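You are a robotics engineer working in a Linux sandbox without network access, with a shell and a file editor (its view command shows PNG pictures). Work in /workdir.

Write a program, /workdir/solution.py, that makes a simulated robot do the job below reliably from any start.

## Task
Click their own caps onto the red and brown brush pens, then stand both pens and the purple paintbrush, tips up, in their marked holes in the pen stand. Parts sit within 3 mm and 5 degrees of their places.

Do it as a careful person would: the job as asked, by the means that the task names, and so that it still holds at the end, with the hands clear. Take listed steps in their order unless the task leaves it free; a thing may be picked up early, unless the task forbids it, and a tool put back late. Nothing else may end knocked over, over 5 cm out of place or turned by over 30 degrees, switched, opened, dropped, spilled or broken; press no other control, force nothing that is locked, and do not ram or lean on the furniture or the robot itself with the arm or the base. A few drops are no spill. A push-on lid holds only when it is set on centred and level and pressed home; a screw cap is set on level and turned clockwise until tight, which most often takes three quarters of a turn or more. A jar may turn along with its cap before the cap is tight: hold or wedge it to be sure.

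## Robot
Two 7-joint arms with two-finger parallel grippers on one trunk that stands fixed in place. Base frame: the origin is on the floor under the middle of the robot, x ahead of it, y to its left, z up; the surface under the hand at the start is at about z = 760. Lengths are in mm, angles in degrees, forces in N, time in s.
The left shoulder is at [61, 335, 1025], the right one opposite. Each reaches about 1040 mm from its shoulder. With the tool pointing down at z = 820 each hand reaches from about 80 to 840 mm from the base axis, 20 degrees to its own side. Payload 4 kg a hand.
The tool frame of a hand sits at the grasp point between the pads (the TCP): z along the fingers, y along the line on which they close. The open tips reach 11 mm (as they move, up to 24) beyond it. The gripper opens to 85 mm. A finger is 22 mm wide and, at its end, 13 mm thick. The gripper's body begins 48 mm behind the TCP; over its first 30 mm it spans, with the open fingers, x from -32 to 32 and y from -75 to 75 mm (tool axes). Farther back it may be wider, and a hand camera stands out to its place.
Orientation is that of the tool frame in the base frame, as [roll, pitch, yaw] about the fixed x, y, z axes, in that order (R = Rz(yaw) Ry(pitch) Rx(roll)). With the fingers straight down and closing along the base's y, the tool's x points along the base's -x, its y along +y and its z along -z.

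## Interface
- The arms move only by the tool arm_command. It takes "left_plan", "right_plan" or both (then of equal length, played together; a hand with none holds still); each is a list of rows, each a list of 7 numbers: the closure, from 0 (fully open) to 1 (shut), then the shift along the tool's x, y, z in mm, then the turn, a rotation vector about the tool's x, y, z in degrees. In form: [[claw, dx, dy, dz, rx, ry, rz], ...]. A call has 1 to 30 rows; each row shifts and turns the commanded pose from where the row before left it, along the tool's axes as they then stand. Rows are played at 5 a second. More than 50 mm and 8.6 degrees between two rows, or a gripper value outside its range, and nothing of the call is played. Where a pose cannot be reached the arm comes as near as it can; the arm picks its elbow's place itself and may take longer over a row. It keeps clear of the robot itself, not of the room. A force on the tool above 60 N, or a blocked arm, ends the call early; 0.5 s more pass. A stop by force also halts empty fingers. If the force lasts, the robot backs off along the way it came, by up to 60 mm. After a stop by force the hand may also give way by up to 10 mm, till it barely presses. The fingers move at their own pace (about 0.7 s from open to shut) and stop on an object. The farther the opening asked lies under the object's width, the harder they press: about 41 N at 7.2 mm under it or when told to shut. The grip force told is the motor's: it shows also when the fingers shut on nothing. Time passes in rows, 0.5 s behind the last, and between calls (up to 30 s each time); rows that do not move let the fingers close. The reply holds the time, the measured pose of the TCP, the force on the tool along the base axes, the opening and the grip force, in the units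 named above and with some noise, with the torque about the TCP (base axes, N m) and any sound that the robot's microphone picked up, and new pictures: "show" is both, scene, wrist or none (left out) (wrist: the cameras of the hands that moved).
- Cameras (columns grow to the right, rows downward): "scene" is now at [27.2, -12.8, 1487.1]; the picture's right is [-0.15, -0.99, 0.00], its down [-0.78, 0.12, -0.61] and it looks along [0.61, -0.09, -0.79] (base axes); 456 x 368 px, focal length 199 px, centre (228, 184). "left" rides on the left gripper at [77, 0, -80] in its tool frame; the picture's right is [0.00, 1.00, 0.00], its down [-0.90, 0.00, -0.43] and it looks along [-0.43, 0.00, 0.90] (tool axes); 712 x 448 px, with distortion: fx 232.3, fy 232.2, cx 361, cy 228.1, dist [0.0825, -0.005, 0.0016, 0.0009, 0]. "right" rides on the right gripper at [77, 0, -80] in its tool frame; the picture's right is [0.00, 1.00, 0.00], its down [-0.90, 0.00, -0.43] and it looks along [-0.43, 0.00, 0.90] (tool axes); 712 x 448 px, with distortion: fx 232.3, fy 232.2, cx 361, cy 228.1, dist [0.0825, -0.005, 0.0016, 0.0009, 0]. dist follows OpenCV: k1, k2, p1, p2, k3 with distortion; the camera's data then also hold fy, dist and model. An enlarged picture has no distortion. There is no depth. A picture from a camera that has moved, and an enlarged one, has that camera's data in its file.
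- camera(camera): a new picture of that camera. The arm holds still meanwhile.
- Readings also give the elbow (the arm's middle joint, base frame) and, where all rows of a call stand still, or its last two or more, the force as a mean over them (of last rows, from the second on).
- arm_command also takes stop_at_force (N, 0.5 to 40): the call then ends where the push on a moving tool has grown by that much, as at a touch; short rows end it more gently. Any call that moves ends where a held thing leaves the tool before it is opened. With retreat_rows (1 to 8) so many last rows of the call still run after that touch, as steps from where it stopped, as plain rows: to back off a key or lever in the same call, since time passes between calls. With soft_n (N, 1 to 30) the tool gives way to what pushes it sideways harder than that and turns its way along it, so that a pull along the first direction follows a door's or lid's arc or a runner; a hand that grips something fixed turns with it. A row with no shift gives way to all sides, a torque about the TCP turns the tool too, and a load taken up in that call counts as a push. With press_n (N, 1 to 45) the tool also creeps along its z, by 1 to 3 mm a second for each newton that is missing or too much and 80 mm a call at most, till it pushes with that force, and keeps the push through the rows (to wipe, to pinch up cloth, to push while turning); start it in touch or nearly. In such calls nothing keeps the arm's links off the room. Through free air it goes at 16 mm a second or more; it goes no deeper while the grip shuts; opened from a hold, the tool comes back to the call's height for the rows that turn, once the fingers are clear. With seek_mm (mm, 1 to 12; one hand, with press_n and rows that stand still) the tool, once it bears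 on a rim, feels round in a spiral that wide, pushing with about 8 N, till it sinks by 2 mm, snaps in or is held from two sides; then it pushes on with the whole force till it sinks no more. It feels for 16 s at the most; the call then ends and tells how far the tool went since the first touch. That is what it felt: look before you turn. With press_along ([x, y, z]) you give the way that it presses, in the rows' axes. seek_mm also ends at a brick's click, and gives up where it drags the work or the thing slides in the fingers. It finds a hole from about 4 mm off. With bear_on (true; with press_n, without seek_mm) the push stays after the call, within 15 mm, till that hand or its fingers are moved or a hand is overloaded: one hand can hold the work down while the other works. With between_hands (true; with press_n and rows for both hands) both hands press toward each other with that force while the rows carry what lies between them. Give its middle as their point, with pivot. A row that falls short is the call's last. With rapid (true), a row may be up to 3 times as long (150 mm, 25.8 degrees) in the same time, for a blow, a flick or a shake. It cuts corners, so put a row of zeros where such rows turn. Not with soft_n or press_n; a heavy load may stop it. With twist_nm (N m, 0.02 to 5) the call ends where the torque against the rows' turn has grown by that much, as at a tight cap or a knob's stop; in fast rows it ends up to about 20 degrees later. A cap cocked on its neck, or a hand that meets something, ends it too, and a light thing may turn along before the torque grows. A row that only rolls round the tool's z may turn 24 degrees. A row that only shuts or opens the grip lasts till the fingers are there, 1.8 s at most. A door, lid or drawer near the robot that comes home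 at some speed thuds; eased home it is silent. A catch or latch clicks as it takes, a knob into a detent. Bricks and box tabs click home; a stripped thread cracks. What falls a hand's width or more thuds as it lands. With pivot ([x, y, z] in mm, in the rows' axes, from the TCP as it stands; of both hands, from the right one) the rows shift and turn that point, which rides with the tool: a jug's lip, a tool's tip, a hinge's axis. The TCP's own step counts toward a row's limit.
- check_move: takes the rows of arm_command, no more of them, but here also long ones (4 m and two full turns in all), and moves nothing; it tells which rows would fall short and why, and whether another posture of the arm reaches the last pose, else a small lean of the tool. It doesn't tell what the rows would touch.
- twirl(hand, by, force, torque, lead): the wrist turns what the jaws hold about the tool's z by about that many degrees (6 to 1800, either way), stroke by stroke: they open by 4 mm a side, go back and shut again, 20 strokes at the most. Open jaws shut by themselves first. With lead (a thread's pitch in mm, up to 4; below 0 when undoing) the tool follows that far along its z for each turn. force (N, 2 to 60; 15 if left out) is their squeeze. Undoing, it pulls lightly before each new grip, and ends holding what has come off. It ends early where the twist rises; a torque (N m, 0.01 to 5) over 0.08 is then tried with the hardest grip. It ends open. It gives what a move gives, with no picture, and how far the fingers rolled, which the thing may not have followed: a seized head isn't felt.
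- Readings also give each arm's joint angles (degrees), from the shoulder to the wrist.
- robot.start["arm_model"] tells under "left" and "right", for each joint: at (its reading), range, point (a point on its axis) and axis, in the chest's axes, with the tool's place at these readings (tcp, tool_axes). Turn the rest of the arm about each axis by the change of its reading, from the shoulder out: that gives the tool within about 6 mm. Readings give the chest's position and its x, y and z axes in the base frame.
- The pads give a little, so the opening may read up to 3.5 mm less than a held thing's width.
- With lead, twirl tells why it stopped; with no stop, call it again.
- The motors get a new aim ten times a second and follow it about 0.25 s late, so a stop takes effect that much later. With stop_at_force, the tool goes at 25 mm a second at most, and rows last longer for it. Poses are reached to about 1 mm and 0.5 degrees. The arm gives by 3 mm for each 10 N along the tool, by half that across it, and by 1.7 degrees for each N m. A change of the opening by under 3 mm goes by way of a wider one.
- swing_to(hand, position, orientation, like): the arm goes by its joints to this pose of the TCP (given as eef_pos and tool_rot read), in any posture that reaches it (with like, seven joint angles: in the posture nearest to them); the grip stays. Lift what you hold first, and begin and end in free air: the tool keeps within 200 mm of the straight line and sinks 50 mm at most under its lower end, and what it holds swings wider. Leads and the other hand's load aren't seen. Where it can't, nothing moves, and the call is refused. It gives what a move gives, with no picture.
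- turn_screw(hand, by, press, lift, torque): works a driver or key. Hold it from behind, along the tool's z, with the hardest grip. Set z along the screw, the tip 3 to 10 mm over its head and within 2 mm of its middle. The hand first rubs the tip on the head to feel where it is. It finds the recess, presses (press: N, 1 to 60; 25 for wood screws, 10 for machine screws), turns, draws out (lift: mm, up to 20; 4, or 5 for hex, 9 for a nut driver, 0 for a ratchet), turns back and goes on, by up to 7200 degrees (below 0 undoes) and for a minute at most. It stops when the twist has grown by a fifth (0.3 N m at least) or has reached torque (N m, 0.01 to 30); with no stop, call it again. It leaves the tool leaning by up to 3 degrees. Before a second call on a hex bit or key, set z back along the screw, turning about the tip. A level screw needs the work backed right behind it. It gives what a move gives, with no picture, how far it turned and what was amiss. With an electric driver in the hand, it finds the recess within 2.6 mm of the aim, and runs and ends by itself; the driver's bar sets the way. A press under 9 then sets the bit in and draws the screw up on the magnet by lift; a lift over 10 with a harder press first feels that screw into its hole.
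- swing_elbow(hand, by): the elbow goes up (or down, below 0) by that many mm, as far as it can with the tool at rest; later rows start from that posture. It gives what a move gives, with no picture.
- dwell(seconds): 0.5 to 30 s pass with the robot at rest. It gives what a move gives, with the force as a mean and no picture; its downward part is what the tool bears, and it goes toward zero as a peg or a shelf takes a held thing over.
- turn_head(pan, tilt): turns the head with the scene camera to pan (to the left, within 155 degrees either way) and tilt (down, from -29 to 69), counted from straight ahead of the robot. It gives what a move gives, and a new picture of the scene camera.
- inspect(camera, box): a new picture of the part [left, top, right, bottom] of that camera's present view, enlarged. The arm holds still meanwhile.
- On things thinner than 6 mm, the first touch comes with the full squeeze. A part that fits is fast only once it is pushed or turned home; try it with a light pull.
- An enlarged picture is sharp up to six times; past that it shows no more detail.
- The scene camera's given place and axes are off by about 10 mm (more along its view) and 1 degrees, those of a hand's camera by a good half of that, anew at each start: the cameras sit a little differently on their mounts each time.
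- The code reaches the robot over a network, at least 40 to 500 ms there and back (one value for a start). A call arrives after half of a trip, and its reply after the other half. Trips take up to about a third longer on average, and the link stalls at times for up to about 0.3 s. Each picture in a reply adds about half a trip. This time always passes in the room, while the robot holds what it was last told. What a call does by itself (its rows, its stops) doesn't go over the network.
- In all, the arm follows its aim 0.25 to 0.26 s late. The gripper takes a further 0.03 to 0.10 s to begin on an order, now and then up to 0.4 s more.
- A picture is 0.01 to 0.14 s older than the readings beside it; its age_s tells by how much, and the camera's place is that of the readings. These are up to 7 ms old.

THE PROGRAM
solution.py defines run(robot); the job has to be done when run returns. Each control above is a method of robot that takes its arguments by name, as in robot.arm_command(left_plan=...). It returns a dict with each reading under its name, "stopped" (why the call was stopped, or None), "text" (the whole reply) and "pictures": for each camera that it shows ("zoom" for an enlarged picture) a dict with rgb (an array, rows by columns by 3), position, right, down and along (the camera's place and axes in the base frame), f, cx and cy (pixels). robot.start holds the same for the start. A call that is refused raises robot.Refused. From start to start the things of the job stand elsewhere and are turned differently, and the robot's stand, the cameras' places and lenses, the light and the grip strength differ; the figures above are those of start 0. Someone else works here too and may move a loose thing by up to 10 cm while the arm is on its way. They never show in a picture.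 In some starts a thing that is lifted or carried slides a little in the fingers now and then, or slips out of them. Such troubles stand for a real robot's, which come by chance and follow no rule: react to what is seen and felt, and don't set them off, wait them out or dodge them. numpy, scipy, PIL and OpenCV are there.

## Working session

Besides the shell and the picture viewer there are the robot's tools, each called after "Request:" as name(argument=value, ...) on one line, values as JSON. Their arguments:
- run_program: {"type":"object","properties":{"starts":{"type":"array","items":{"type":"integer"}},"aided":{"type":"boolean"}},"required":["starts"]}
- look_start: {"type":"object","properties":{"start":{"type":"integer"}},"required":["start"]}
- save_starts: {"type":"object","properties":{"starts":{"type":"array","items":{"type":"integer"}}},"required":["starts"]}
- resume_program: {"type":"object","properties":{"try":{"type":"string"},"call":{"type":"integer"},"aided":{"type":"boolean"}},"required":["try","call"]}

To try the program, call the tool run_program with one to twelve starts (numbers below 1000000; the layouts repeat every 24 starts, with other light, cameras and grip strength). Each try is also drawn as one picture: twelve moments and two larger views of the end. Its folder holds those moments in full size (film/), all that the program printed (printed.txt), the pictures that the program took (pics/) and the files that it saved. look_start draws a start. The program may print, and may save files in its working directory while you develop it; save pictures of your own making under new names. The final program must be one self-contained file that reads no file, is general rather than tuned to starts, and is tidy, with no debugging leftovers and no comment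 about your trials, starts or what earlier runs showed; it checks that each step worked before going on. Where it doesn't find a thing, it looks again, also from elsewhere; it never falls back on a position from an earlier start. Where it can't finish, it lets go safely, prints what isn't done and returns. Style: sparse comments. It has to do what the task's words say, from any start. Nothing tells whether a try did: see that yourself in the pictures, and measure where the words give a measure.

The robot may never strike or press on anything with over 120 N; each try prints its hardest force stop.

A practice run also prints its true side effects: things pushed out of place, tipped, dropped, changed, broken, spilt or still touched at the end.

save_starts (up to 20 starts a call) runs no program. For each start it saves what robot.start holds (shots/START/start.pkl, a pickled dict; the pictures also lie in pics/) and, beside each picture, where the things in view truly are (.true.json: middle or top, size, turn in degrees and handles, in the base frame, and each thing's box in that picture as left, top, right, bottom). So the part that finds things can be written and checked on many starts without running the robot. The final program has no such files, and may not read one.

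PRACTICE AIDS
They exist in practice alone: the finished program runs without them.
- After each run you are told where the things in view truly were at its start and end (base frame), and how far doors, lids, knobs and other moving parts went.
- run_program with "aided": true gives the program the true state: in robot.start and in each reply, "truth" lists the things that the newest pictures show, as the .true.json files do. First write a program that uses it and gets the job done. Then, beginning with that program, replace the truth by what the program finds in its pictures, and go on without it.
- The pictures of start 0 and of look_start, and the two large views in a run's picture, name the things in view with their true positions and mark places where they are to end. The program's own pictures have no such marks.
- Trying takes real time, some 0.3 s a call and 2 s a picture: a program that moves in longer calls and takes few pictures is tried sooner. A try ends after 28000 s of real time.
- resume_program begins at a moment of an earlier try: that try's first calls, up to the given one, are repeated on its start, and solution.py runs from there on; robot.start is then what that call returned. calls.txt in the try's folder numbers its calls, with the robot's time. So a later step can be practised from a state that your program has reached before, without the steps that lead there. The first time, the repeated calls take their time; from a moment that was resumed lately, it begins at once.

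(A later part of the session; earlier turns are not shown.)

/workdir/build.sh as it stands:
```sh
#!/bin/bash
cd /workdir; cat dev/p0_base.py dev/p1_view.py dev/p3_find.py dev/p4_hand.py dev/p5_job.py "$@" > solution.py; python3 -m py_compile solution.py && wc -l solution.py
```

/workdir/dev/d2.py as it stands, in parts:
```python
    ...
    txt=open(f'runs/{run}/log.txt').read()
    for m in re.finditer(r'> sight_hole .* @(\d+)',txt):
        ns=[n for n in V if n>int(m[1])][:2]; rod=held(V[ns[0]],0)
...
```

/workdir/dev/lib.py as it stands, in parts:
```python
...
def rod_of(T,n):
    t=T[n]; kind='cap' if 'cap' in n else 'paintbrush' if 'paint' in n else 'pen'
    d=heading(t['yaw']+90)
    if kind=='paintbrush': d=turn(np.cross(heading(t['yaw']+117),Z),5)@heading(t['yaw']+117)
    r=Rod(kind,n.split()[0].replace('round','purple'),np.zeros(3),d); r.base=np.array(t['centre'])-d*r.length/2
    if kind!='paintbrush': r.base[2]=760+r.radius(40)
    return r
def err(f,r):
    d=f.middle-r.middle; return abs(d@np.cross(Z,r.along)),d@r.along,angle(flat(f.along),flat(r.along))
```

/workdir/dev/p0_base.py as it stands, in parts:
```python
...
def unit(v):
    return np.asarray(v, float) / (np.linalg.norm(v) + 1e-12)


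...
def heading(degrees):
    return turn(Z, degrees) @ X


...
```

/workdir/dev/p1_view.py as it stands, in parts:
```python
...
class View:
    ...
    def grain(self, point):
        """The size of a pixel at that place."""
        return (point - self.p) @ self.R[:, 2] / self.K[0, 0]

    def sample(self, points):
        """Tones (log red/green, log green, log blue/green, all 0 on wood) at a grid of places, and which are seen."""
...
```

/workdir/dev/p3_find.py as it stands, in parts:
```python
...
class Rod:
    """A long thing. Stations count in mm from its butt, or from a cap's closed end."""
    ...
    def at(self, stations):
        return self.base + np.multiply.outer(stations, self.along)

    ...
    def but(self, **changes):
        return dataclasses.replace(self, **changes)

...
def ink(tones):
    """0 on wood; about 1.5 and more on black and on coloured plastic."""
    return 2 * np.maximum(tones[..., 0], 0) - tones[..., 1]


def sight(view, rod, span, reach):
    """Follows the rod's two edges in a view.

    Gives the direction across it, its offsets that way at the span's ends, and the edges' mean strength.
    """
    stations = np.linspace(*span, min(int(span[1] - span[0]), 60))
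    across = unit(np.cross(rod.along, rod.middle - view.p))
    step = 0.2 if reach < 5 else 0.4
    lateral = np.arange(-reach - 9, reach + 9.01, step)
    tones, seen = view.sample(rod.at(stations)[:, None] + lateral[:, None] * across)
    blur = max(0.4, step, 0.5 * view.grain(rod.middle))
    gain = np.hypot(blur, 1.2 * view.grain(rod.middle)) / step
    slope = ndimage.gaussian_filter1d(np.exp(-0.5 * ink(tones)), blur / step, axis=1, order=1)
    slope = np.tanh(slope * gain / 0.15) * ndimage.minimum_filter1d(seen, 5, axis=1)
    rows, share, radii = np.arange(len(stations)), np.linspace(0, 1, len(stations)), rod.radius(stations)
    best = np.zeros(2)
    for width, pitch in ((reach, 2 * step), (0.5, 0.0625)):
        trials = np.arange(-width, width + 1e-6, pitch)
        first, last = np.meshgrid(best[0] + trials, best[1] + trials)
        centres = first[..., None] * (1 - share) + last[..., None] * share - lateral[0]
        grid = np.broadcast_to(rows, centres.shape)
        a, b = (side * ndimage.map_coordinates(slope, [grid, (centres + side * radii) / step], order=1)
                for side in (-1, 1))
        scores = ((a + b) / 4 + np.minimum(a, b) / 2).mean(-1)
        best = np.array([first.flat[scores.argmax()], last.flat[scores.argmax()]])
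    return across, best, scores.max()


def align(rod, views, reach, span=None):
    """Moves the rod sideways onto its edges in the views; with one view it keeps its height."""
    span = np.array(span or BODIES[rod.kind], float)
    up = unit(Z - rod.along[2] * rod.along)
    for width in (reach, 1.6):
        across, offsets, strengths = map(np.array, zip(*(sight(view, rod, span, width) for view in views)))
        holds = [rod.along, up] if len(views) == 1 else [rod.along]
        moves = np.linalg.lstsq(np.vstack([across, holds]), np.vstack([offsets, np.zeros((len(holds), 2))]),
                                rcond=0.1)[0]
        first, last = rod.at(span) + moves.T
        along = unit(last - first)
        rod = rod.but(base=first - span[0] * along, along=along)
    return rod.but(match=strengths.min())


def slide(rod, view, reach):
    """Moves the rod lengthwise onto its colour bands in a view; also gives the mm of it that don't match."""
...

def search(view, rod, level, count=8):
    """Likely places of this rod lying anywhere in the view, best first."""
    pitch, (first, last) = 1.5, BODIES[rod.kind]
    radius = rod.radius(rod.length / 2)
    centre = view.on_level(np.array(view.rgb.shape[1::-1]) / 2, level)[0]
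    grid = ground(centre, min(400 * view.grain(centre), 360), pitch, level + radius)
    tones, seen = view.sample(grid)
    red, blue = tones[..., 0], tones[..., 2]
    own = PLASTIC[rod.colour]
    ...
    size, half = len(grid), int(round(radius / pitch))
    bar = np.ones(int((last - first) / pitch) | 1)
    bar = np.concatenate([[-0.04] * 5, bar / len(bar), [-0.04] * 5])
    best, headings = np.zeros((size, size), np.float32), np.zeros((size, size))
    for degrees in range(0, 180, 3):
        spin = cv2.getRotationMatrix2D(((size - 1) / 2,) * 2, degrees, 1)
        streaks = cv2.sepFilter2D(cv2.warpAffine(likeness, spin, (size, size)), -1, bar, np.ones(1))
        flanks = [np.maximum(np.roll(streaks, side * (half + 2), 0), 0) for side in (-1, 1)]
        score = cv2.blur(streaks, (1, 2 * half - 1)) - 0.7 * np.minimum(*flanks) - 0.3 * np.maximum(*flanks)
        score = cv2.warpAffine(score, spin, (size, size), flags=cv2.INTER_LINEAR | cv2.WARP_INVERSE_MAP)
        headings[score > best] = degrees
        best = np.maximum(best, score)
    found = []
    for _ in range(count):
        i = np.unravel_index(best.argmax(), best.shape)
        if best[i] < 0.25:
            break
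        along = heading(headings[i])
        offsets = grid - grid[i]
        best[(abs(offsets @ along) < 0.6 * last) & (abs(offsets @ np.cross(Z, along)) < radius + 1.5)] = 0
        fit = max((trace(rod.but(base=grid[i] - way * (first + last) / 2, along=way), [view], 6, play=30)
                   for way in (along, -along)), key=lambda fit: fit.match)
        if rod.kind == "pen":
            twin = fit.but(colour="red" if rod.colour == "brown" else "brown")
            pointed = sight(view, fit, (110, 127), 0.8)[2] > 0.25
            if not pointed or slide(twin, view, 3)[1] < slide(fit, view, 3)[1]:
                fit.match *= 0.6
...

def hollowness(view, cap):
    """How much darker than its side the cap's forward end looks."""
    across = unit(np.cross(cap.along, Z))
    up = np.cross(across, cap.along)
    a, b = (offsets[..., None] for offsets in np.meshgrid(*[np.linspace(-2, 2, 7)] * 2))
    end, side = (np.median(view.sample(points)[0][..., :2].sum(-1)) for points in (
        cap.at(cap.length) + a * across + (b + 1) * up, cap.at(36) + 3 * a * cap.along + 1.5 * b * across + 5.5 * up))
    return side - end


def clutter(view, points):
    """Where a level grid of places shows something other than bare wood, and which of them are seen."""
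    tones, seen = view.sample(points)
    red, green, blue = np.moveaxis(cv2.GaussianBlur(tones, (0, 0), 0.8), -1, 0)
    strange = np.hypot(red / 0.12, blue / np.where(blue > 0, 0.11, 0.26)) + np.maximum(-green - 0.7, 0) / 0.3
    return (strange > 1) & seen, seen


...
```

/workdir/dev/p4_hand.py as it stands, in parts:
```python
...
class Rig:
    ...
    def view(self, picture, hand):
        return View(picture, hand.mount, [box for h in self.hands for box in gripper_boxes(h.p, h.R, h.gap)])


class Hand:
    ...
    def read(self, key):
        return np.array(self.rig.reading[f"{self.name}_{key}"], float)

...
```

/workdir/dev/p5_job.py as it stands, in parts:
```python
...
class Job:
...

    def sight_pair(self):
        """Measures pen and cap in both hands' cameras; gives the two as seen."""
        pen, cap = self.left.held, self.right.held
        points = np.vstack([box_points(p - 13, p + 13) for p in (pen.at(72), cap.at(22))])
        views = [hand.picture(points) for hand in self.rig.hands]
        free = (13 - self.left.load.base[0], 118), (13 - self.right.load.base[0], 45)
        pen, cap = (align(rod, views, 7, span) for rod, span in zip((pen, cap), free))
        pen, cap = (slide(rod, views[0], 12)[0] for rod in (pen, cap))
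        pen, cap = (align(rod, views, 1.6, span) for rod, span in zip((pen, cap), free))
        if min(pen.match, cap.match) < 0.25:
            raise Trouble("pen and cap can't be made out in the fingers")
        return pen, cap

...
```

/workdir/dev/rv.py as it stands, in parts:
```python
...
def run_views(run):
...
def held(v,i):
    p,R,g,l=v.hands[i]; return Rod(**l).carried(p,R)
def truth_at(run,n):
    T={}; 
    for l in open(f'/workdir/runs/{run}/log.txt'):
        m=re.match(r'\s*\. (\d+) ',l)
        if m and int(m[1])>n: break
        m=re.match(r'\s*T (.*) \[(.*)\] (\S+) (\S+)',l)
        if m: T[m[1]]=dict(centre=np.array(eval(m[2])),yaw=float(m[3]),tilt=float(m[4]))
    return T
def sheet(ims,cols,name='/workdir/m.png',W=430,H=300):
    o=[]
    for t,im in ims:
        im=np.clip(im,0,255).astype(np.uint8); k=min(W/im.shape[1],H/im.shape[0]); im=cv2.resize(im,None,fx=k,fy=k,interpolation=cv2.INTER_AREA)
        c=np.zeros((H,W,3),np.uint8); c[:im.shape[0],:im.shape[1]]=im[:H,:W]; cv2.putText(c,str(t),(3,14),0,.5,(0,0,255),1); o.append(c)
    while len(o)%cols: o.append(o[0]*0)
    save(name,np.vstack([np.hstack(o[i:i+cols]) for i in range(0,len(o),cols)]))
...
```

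View /workdir/m.png

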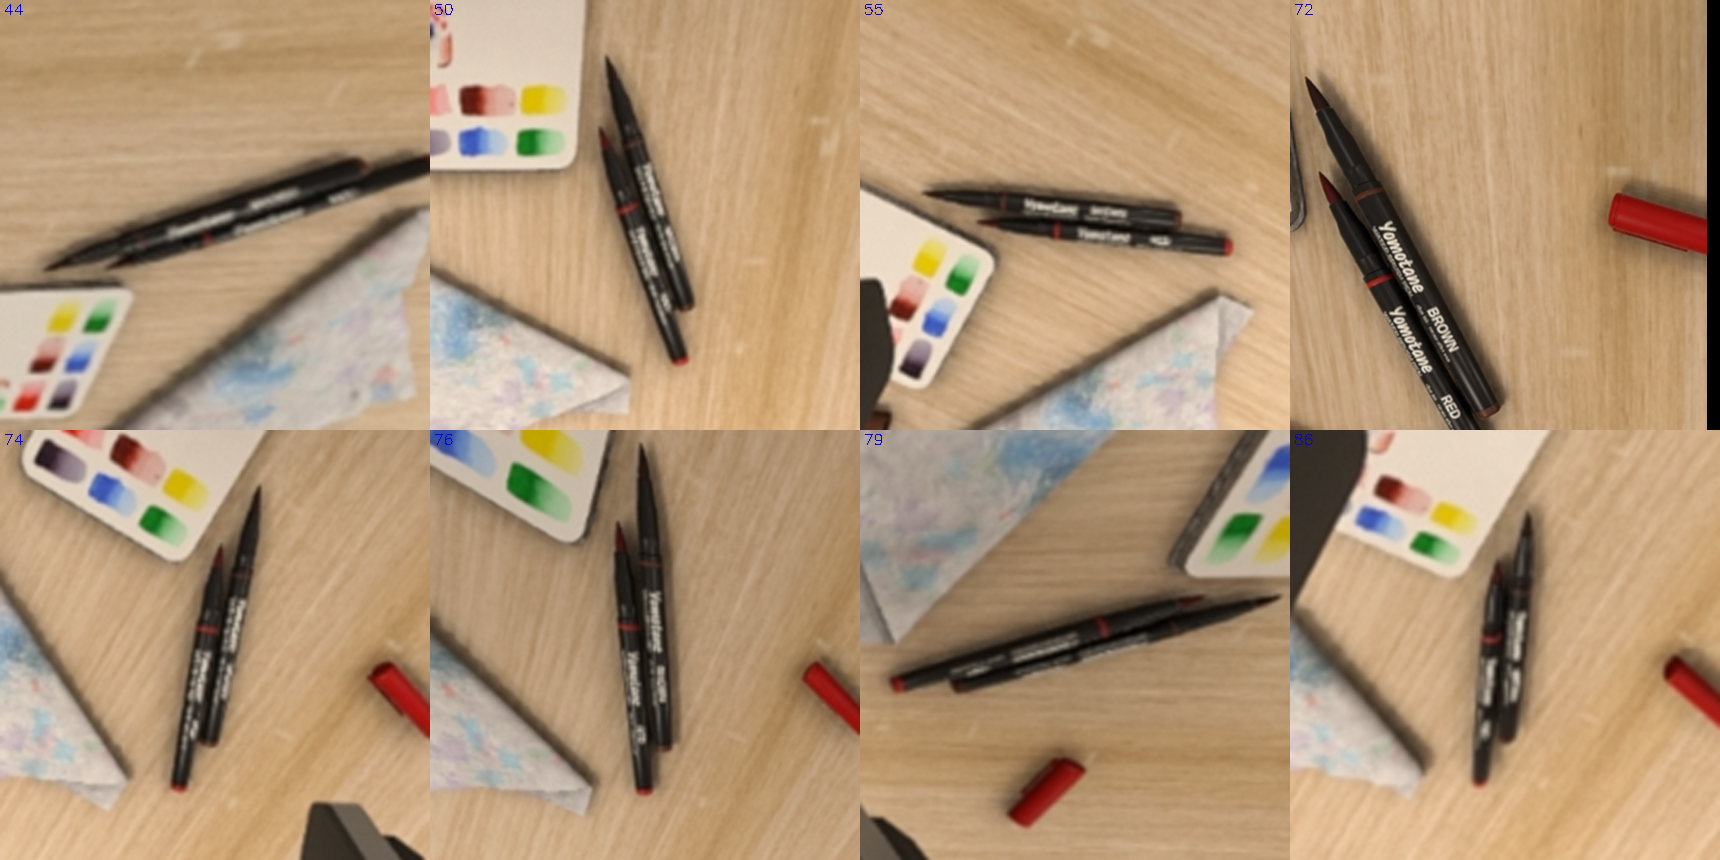

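```bash
cd /workdir; export OMP_NUM_THREADS=1 OPENBLAS_NUM_THREADS=1; cat > dev/d4.py <<'EOF'
exec(open('/workdir/dev/rv.py').read())
V,l=run_views('011_start0'); T=truth_at('011_start0',20)
for n in (50,55,74,76,79,86,90,93):
  v=V[n]
  for c in ('red','brown'):
    t=rod_of(T,c+' brush pen'); f=search(v,Rod('pen',c),l)
    near=[(i,round(x.match,2),np.round(err(x,t),1).tolist()) for i,x in enumerate(f) if np.linalg.norm(x.middle-t.middle)<50]
    a=align(t,[v],6); s,miss=slide(a,v,30); tw=slide(s.but(colour='red' if c=='brown' else 'brown'),v,3)[1]
    print(n,c,'grain %.1f'%v.grain(t.middle),near,'| from truth: edge %.2f'%a.match,np.round(err(s,t),1),'miss %.1f twin %.1f tip %.2f'%(miss,tw,sight(v,s,(110,127),.8)[2]))
EOF
python3 dev/d4.py | sed 's/np.float64//g'; cat dev/b6.py
```

```text
50 red grain 1.2 [(0, (0.36), [12.2, 27.0, 0.0])] | from truth: edge 0.28 [ 4.5 -0.5  0.1] miss 34.6 twin 33.4 tip -0.33
50 brown grain 1.2 [(0, (0.86), [0.9, -0.5, 0.0])] | from truth: edge 0.55 [ 1.  -0.5  0.1] miss 4.2 twin 14.7 tip 0.94
55 red grain 1.3 [(0, (0.58), [0.1, 0.1, 0.3]), (2, (0.01), [18.4, 25.3, 1.1])] | from truth: edge 0.71 [ 0.3 -0.   0.3] miss 13.3 twin 19.7 tip 0.82
55 brown grain 1.2 [(0, (0.31), [13.0, -28.9, 0.5]), (3, (0.02), [5.2, -1.7, 1.1])] | from truth: edge 0.24 [ 5.4 -1.5  1.1] miss 85.2 twin 88.2 tip -0.01
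74 red grain 1.3 [] | from truth: edge 0.24 [ 4.6 -0.5  0.3] miss 34.6 twin 33.5 tip -0.34
74 brown grain 1.2 [] | from truth: edge 0.48 [ 1.1 -0.5  0.4] miss 4.9 twin 15.2 tip 0.93
76 red grain 1.1 [] | from truth: edge 0.45 [ 0.3 -0.5  0.2] miss 7.4 twin 20.0 tip 0.75
76 brown grain 1.0 [] | from truth: edge 0.22 [ 1.2 -0.1  2.4] miss 13.3 twin 22.2 tip 0.90
79 red grain 1.4 [] | from truth: edge 0.40 [ 7.3 -3.5  1.6] miss 94.5 twin 90.8 tip 0.21
79 brown grain 1.4 [] | from truth: edge 0.50 [ 1.3 -1.5  0.4] miss 20.9 twin 29.7 tip 0.89
86 red grain 1.5 [] | from truth: edge 0.33 [ 0.4 -1.   0.6] miss 26.9 twin 29.2 tip 0.48
86 brown grain 1.5 [] | from truth: edge 0.17 [5.2 2.  3. ] miss 85.5 twin 89.2 tip 0.36
90 red grain 1.5 [(2, (0.25), [2.4, 0.7, 1.4])] | from truth: edge 0.47 [2.9 1.  1.5] miss 40.2 twin 44.8 tip 0.30
90 brown grain 1.5 [(2, (0.24), [15.2, -34.3, 1.2])] | from truth: edge 0.63 [ 1.  -1.5  0.3] miss 12.0 twin 19.8 tip 0.96
93 red grain 1.0 [(0, (0.2), [13.3, 26.4, 0.6]), (5, (0.11), [3.1, 0.0, 3.6])] | from truth: edge 0.25 [3.5 0.4 3.8] miss 34.8 twin 39.6 tip 0.00
93 brown grain 1.0 [(0, (0.25), [0.2, 0.4, 0.7]), (7, (0.08), [16.4, -26.5, 3.7])] | from truth: edge 0.39 [ 0.1 -0.   0.7] miss 21.0 twin 27.8 tip 0.00
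exec(open('dev/lib.py').read())
from multiprocessing import Pool
cv2.setNumThreads(1)
tags=sys.argv[1].split(',')
def one(s):
    T,V,m=load(s); t0=time.time(); out=[]
    vs=[v for t,h,v in V if h=='left' and (t in tags or 'hover' in tags and t in names)]
    if 'cal' in tags: vs=vs[:1]+vs[4:5]
    for n in names:
        r=rod_of(T,n); good=[];bad=[]
        for k,v in enumerate(vs):
            for f in search(v,Rod(r.kind,r.colour),760):
                e=err(f,r); ok=e[0]<5 and abs(e[1])<8 and (e[2]<10 or r.kind=='cap' and e[2]>170)
                (good if ok else bad).append((round(float(f.match),2),int(np.linalg.norm(f.middle-r.middle))))
        good.sort(key=lambda a:-a[0]); bad.sort(key=lambda a:-a[0])
        out.append(f"{good[0][0] if good else 0:.2f}/{bad[0][0] if bad else 0:.2f}@{bad[0][1] if bad else 0:<4}")
    return f'{s:2} '+' '.join(out)+f' {time.time()-t0:.0f}s'
with Pool(2) as p: print('\n'.join(p.map(one,S)))
```

```bash
cd /workdir; export OMP_NUM_THREADS=1 OPENBLAS_NUM_THREADS=1; cat > dev/d5.py <<'EOF'
exec(open('/workdir/dev/rv.py').read())
src=open('dev/p3_find.py').read(); src=src[src.index('def search'):src.index('def hollowness')]
src=src.replace('    found = []\n','    found = []; global LK,BEST,GRID; LK,BEST,GRID=likeness,best.copy(),grid\n').replace('        along = heading(headings[i])\n','        along = heading(headings[i]); print("  ",grid[i][:2].round(),headings[i],best[i].round(2),end="")\n')
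exec(src)
V,l=run_views('011_start0'); ims=[]
for n in (74,76,79):
    search(V[n],Rod('pen','red'),l); print()
    ims+=[(n,np.dstack([LK]*3)*255),(n,np.dstack([BEST]*3)*255)]
    print('at pens',BEST[np.linalg.norm(GRID[...,:2]-[510,72],axis=-1)<25].max())
sheet(ims,3,W=560,H=480)
EOF
python3 dev/d5.py
```

```text
   [214.  37.] 93.0 0.76   [803. 138.] 0.0 0.62   [214. -35.] 93.0 0.6   [836. 294.] 90.0 0.59   [788.  40.] 0.0 0.59   [545. 325.] 0.0 0.58   [205.  -5.] 90.0 0.58   [817. 220.] 6.0 0.58
at pens 0.53250396
   [126. 403.] 27.0 0.69   [662. 484.] 90.0 0.68   [119. 409.] 21.0 0.68   [132. 398.] 33.0 0.68   [615. 101.] 150.0 0.66   [140. 394.] 36.0 0.66   [594. 382.] 0.0 0.62   [590. 322.] 177.0 0.62
at pens 0.574146
   [161. 396.] 78.0 0.66   [154. 396.] 87.0 0.62   [578. 301.] 0.0 0.62   [673. 141.] 93.0 0.61   [214. 190.] 90.0 0.61   [583.  54.] 0.0 0.58   [563. 388.] 0.0 0.57   [215. 393.] 90.0 0.57
at pens 0.55094564
```

View /workdir/m.png

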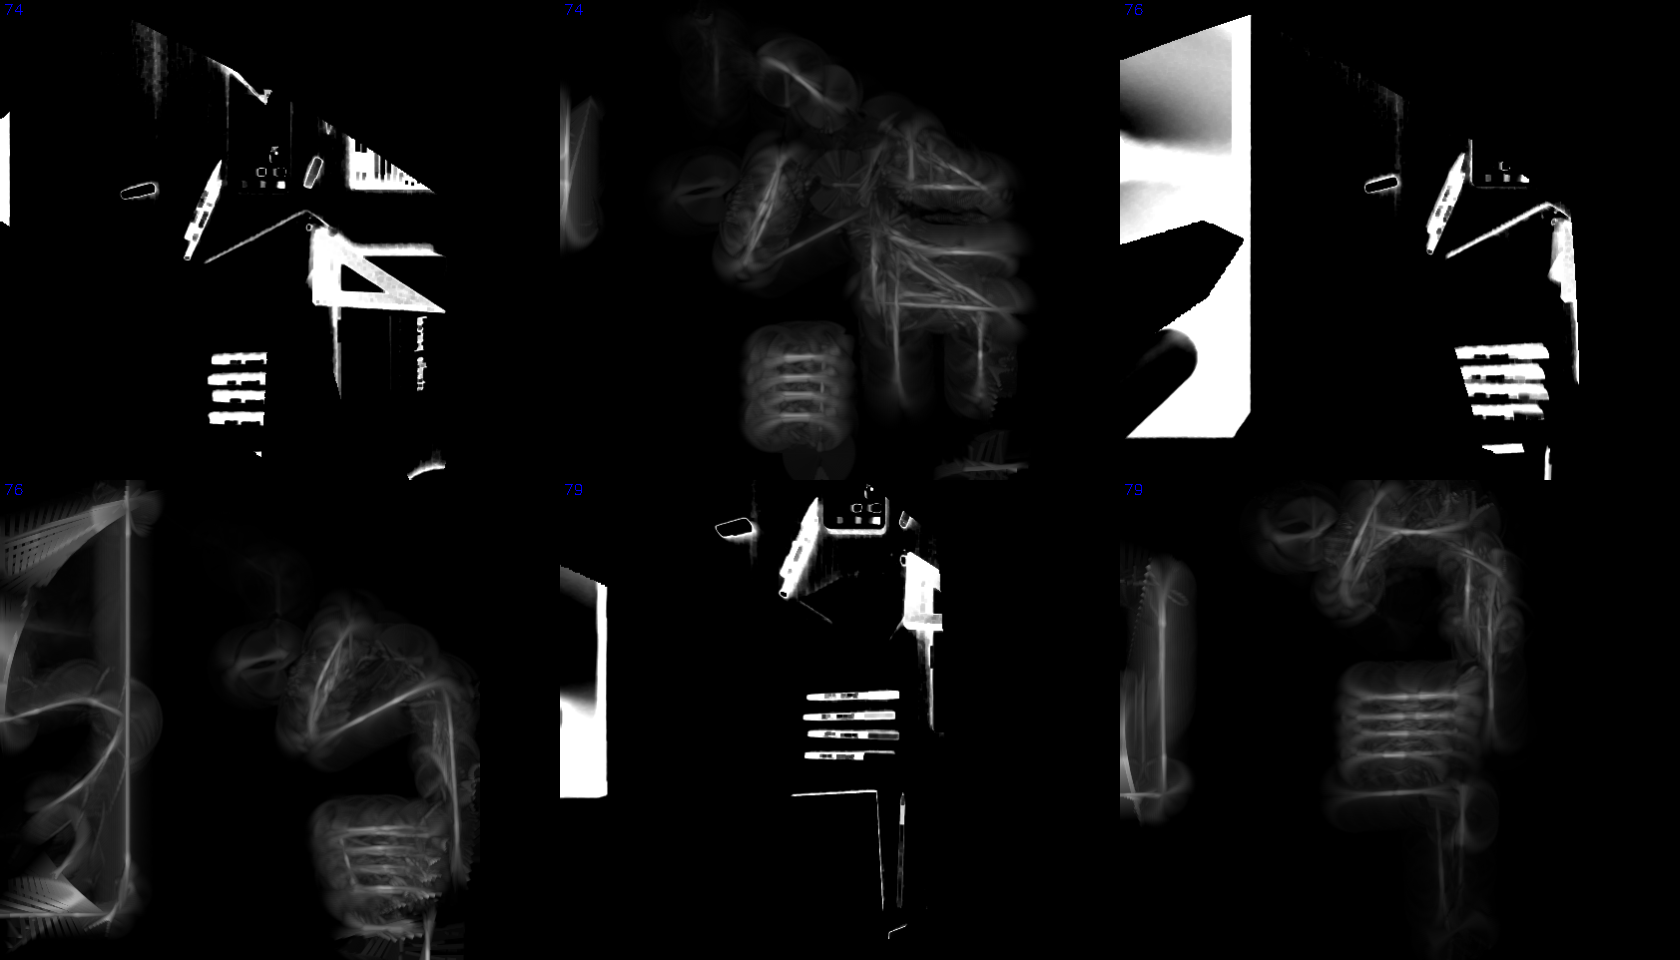

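```bash
cd /workdir; export OMP_NUM_THREADS=1 OPENBLAS_NUM_THREADS=1; python3 - <<'EOF'
p='dev/p3_find.py'; s=open(p).read()
s=s.replace('''def search(view, rod, level, count=8):''','''def search(view, rod, level, count=14):''')
s=s.replace('''        score = cv2.blur(streaks, (1, 2 * half - 1)) - 0.7 * np.minimum(*flanks) - 0.3 * np.maximum(*flanks)
''','''        score = cv2.blur(streaks, (1, 2 * half - 1)) - 0.7 * np.minimum(*flanks) - 0.2 * np.maximum(*flanks)
        score -= 0.8 * np.maximum(cv2.blur(streaks, (1, 61)) - 0.25, 0)
''')
old=s[s.index('def hollowness'):s.index('def clutter')]
new='''def hollowness(view, cap):
    """How much darker than its side the cap's forward end looks, where it is darkest."""
    across = unit(np.cross(cap.along, Z))
    up = np.cross(across, cap.along)
    a, b = (offsets[..., None] for offsets in np.meshgrid(*[np.linspace(-1, 1, 15)] * 2))
    end, side = (view.sample(points)[0][..., :2].sum(-1) for points in (
        cap.at(cap.length) + 2.5 * a * across + 5 * b * up, cap.at(30) + 8 * a * cap.along + 3 * b * across + 5.5 * up))
    return np.median(side) - np.percentile(end, 10)


'''
s=s.replace(old,new)
open(p,'w').write(s)
EOF
python3 dev/d4.py | sed 's/np.float64//g; s/| from.*//'; python3 dev/b6.py hover; python3 dev/b6.py cal
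```

```text
50 red grain 1.2 [(3, (0.1), [8.6, 26.5, 1.1]), (7, (0.05), [4.6, 0.5, 3.7])] 
50 brown grain 1.2 [(5, (0.11), [4.6, -0.5, 1.1]), (8, (0.05), [17.5, -29.5, 3.6])] 
55 red grain 1.3 [(0, (0.65), [0.1, 0.1, 0.3]), (1, (0.58), [0.1, 0.1, 0.3]), (8, (0.01), [18.4, 25.3, 1.1])] 
55 brown grain 1.2 [(0, (0.31), [13.0, -28.9, 0.4]), (1, (0.31), [13.0, -28.9, 0.5]), (9, (0.02), [5.2, -1.7, 1.1])] 
74 red grain 1.3 [(5, (0.09), [8.6, 26.6, 1.2]), (8, (0.04), [4.5, 0.7, 3.7])] 
74 brown grain 1.2 [(4, (0.11), [4.5, -0.4, 1.2]), (8, (0.05), [17.3, -28.8, 3.6])] 
76 red grain 1.1 [(2, (0.1), [6.4, -0.2, 6.3])] 
76 brown grain 1.0 [(5, (0.05), [6.5, -29.7, 6.4]), (10, (0.02), [2.7, 33.2, 176.4])] 
79 red grain 1.4 [(1, (0.21), [12.3, 25.6, 0.4]), (11, (0.02), [6.9, -2.8, 1.4])] 
79 brown grain 1.4 [(0, (0.49), [0.9, -1.4, 0.4]), (11, (0.04), [20.0, -31.0, 179.0])] 
86 red grain 1.5 [] 
86 brown grain 1.5 [] 
90 red grain 1.5 [(0, (0.29), [12.5, 25.3, 0.4]), (3, (0.25), [2.4, 0.7, 1.4])] 
90 brown grain 1.5 [(0, (0.63), [0.6, -1.7, 0.4]), (3, (0.24), [15.2, -34.3, 1.2])] 
93 red grain 1.0 [(0, (0.2), [13.3, 26.9, 0.7]), (5, (0.11), [3.2, -0.1, 3.6]), (8, (0.07), [8.7, 21.9, 177.4])] 
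93 brown grain 1.0 [(0, (0.25), [0.2, -0.1, 0.7]), (8, (0.09), [4.5, -1.6, 175.7]), (9, (0.08), [16.4, -26.6, 3.6])] 
 0 0.80/0.35@29   0.64/0.30@31   0.72/0.28@25   0.98/0.26@128  0.99/0.19@235  11s
 1 0.85/0.34@52   0.38/0.32@54   0.69/0.18@195  0.87/0.24@227  0.92/0.25@276  14s
 2 0.88/0.36@28   0.84/0.32@25   0.75/0.15@187  0.96/0.24@127  0.99/0.26@270  12s
 5 0.90/0.39@41   0.44/0.34@42   0.75/0.16@190  0.99/0.20@202  1.00/0.16@184  13s
 6 0.80/0.34@52   0.37/0.30@53   0.73/0.17@194  0.97/0.23@127  0.99/0.25@257  14s
 7 0.89/0.38@52   0.42/0.31@50   0.76/0.15@228  0.95/0.18@202  0.99/0.25@255  15s
11 0.94/0.35@53   0.39/0.32@52   0.77/0.15@76   0.97/0.16@215  0.99/0.24@254  15s
12 0.85/0.39@53   0.43/0.32@53   0.73/0.16@120  0.94/0.24@93   0.99/0.27@256  14s
13 0.85/0.36@53   0.40/0.33@274  0.75/0.15@186  0.93/0.20@202  0.98/0.20@253  15s
15 0.81/0.36@54   0.39/0.34@53   0.77/0.20@119  0.95/0.23@127  0.99/0.25@252  14s
16 0.89/0.37@52   0.41/0.31@54   0.75/0.20@189  0.97/0.35@128  0.99/0.20@256  13s
21 0.84/0.33@53   0.36/0.31@53   0.71/0.17@187  0.90/0.16@130  0.98/0.15@66   13s
 0 0.52/0.33@224  0.59/0.36@253  0.00/0.59@12   0.84/0.26@5    0.92/0.20@149  21s
 1 0.65/0.31@52   0.69/0.28@55   0.00/0.47@28   0.95/0.29@3    0.95/0.27@158  20s
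 2 0.00/0.24@297  0.19/0.53@385  0.00/0.68@9    0.94/0.42@19   0.98/0.24@185  22s
 5 0.73/0.36@41   0.86/0.57@403  0.00/0.60@12   0.94/0.48@4    0.96/0.23@23   20s
 6 0.62/0.33@52   0.76/0.48@274  0.71/0.24@232  0.92/0.24@128  0.57/0.23@136  19s
 7 0.80/0.36@52   0.97/0.63@410  0.00/0.60@11   0.91/0.31@18   0.92/0.19@172  21s
11 0.88/0.36@54   0.93/0.59@275  0.66/0.35@11   0.99/0.37@13   0.99/0.28@211  19s
12 0.65/0.36@54   0.89/0.68@412  0.00/0.68@10   0.95/0.47@2    0.98/0.21@146  22s
13 0.74/0.35@53   0.87/0.63@254  0.00/0.55@9    0.93/0.43@2    0.94/0.19@118  25s
15 0.61/0.34@54   0.82/0.46@275  0.59/0.56@8    0.96/0.21@22   0.99/0.28@7    20s
16 0.75/0.36@52   0.95/0.68@414  0.00/0.58@10   0.97/0.19@24   0.94/0.26@11   25s
21 0.70/0.34@53   0.89/0.48@413  0.00/0.53@9    0.87/0.33@24   0.92/0.18@271  21s
```

```bash
cd /workdir; export OMP_NUM_THREADS=1 OPENBLAS_NUM_THREADS=1; cp dev/p3_find.py /tmp/p3.bak; python3 - <<'EOF'
p='dev/p3_find.py'; s=open(p).read()
s=s.replace('''    slope = ndimage.gaussian_filter1d(np.exp(-0.5 * ink(tones)), blur / step, axis=1, order=1)
    slope = np.tanh(slope * gain / 0.15)''','''    light = np.exp(-0.5 * ink(tones))
    if reach >= 5:
        light = ndimage.grey_opening(light, (1, 15))
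    slope = ndimage.gaussian_filter1d(light, blur / step, axis=1, order=1)
    slope = np.tanh(slope * gain / 0.15)''')
open(p,'w').write(s)
EOF
python3 dev/d4.py | sed 's/np.float64//g; s/grain....//' | cut -c1-190; python3 dev/b6.py cal
```

```text
50 red  [(3, (0.1), [8.5, 26.7, 1.2]), (9, (0.05), [4.6, 0.5, 3.7])] | from truth: edge 0.22 [4.4 0.9 3.1] miss 50.0 twin 53.1 tip -0.19
50 brown  [(5, (0.11), [4.6, -0.3, 1.2]), (9, (0.05), [17.6, -29.5, 3.7])] | from truth: edge 0.55 [ 1.  -0.5  0.1] miss 4.1 twin 14.7 tip 0.94
55 red  [(0, (0.65), [0.1, 0.1, 0.3]), (1, (0.58), [0.1, 0.1, 0.3]), (3, (0.14), [13.7, 27.8, 2.1])] | from truth: edge 0.71 [ 0.3 -0.   0.3] miss 13.3 twin 19.7 tip 0.82
55 brown  [(0, (0.32), [0.6, 0.3, 2.1]), (1, (0.31), [13.0, -28.9, 0.4]), (2, (0.31), [13.0, -28.9, 0.5])] | from truth: edge 0.21 [ 0.8 -0.1  2.2] miss 12.2 twin 19.6 tip 0.89
74 red  [(4, (0.11), [7.9, -0.4, 7.5]), (8, (0.04), [4.4, 0.7, 3.7])] | from truth: edge 0.20 [4.4 0.9 3.3] miss 51.4 twin 53.1 tip -0.16
74 brown  [(6, (0.06), [5.1, -28.9, 7.5]), (8, (0.04), [17.4, -28.3, 3.6])] | from truth: edge 0.48 [ 1.1 -0.5  0.4] miss 4.9 twin 15.2 tip 0.93
76 red  [(0, (0.25), [2.2, -0.7, 2.7])] | from truth: edge 0.45 [ 0.3 -0.5  0.2] miss 7.4 twin 20.0 tip 0.75
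76 brown  [(2, (0.12), [11.0, -28.7, 2.6]), (10, (0.02), [5.5, -0.4, 1.3])] | from truth: edge 0.22 [ 1.2 -0.1  2.4] miss 13.3 twin 22.2 tip 0.90
79 red  [(1, (0.21), [12.3, 25.5, 0.3]), (11, (0.02), [6.9, -2.8, 1.3])] | from truth: edge 0.40 [ 7.3 -3.5  1.6] miss 94.5 twin 90.9 tip 0.21
79 brown  [(0, (0.49), [0.8, -1.5, 0.3]), (11, (0.04), [20.0, -31.1, 179.0])] | from truth: edge 0.50 [ 1.3 -1.5  0.3] miss 20.8 twin 29.7 tip 0.89
86 red  [] | from truth: edge 0.33 [ 0.4 -1.   0.5] miss 27.0 twin 29.4 tip 0.49
86 brown  [] | from truth: edge -0.00 [ 0.6 -0.1  2.4] miss 29.0 twin 35.8 tip 0.83
90 red  [(0, (0.29), [12.5, 25.4, 0.4]), (3, (0.24), [2.4, 0.7, 1.4])] | from truth: edge 0.47 [2.9 1.  1.5] miss 40.4 twin 45.0 tip 0.29
90 brown  [(0, (0.63), [0.6, -1.6, 0.4]), (4, (0.23), [15.3, -34.3, 1.2])] | from truth: edge 0.63 [ 1.  -1.5  0.2] miss 11.9 twin 19.7 tip 0.96
93 red  [(0, (0.2), [13.2, 26.9, 0.5]), (5, (0.11), [3.1, -0.1, 3.6]), (11, (0.02), [0.7, 34.6, 15.4])] | from truth: edge 0.25 [3.4 0.4 3.6] miss 33.8 twin 38.7 tip 0.00
93 brown  [(0, (0.25), [0.1, -0.1, 0.5]), (8, (0.09), [16.4, -26.6, 3.7]), (11, (0.02), [13.9, 7.6, 15.4])] | from truth: edge 0.39 [ 0.  -0.   0.6] miss 21.0 twin 27.8 tip 0.00
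 0 0.53/0.33@224  0.59/0.36@253  0.00/0.60@12   0.84/0.26@5    0.92/0.30@14   19s
 1 0.65/0.34@52   0.78/0.28@55   0.00/0.47@28   0.95/0.29@3    0.96/0.27@158  23s
 2 0.56/0.28@289  0.49/0.53@385  0.00/0.68@9    0.94/0.27@5    0.98/0.25@185  21s
 5 0.73/0.36@41   0.86/0.57@403  0.00/0.59@12   0.94/0.48@4    0.96/0.23@23   24s
 6 0.62/0.33@52   0.76/0.48@274  0.71/0.24@232  0.91/0.24@128  0.57/0.42@5    23s
 7 0.80/0.36@53   0.97/0.63@410  0.00/0.60@11   0.92/0.32@17   0.92/0.18@205  19s
11 0.89/0.36@54   0.93/0.59@275  0.66/0.38@11   0.99/0.32@3    0.99/0.28@211  21s
12 0.65/0.36@54   0.89/0.68@412  0.00/0.68@10   0.95/0.47@2    0.98/0.21@146  18s
13 0.74/0.35@53   0.88/0.51@411  0.00/0.55@9    0.93/0.43@2    0.94/0.19@118  19s
15 0.61/0.34@54   0.82/0.46@275  0.59/0.56@8    0.96/0.21@22   0.99/0.28@7    20s
16 0.75/0.36@52   0.95/0.68@414  0.00/0.58@10   0.97/0.20@23   0.95/0.25@11   19s
21 0.70/0.34@53   0.89/0.48@413  0.00/0.53@9    0.86/0.33@24   0.92/0.18@183  22s
```

```bash
cd /workdir; export OMP_NUM_THREADS=1 OPENBLAS_NUM_THREADS=1; cat > dev/d6.py <<'EOF'
exec(open('/workdir/dev/rv.py').read())
new=sight
old_src=open('/tmp/p3.bak').read(); exec(old_src[old_src.index('def sight'):old_src.index('def align')]); old=sight
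def fit(rod,vs,reach,span,f):
    global sight; sight=f; return align(rod,vs,reach,span)
for run in sorted(glob.glob('runs/011_*')):
    run=run[5:]; V,l=run_views(run); txt=open(f'runs/{run}/log.txt').read(); o=[]
    for m in re.finditer(r'> (sight_hole|sight_pair) .*@(\d+)',txt):
        ns=[n for n in V if n>int(m[2])][:2]; vs=[V[n] for n in ns]
        for i in ((0,1) if m[1]=='sight_pair' else (0,)):
            rod=held(vs[0],i); x=vs[0].hands[i][3]['base'][0]
            span=(2,50) if m[1]=='sight_hole' else (13-x,118 if i==0 else 45)
            a,b=(fit(rod,vs,10 if m[1]=='sight_hole' else 7,span,f) for f in (old,new))
            d=np.linalg.norm(a.at(np.array(span))-b.at(np.array(span)),axis=1).max()
            o.append(f'{rod.kind[:3]}{a.match:.2f}'+(f'!{b.match:.2f}/{d:.1f}@{ns[0]}' if d>.3 else ''))
    print(run,' '.join(o).replace('0.','.'))
EOF
python3 dev/d6.py; for s in 0 1 2 4 5 6 7 8; do awk '/> line_up/{n=0} /> sight_pair/{n++} /< line_up/{printf "%d ",n}' runs/011_start$s/log.txt; echo -n "| "; done
```

```text
011_start0 pen.55 cap.50 pen.56 cap.56 pen.57 cap.61 pai.72 pai.73 cap.74
011_start1 pen.70 cap.70 pen.71 cap.72 pen.70 cap.71 pen.69 cap.64 pen.69 cap.66 pen.71 cap.69 pai.69 pai.67 cap.70 cap.70 cap.49 cap.41 cap.75
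011_start2 pen.76 cap.63 pen.76 cap.65 pen.72 cap.65 pen.73 cap.64 pai.80 pai.74 cap.77 cap.78
011_start4 pen.72 cap.72 pen.74 cap.71 pen.73 cap.76 pen.74 cap.75 pen.74 cap.76 pen.74 cap.58 pen.73 cap.64 pai.84 pai.81 cap.76 cap.74
011_start5 pen.74 cap.66 pen.78 cap.73 pen.77 cap.72 pen.77 cap.72 pen.74 cap.57 pen.76 cap.62 pen.74 cap.63 pen.75 cap.63 pen.77 cap.63 pen.76 cap.63 pai.80 pai.78 cap.77 cap.82
011_start6 pen.74 cap.67 pen.74 cap.71 pen.75 cap.71 pen.71 cap.60 pen.71 cap.63 pen.71 cap.67 pai.74 pai.67 cap.70 cap.75
011_start7 pen.77 cap.67 pen.79 cap.59 pen.56 cap.35 pen.57 cap.47 pen.57 cap.46 pen.59 cap.50 pen.57 cap.47 pen.58 cap.48!.48/.4@257 pai.78 pai.75 cap.77
011_start8 pen.68 cap.66 pen.69 cap.70!.70/.9@155 pen.68 cap.72 pen.69 cap.62 pen.71 cap.67 pai.82 pai.77 cap.73 cap.79 cap.59 cap.53 cap.34 cap.45 cap.30
3 | 3 3 | 2 2 | 5 2 | 4 6 | 3 3 | 2 6 | 3 2 | 
```

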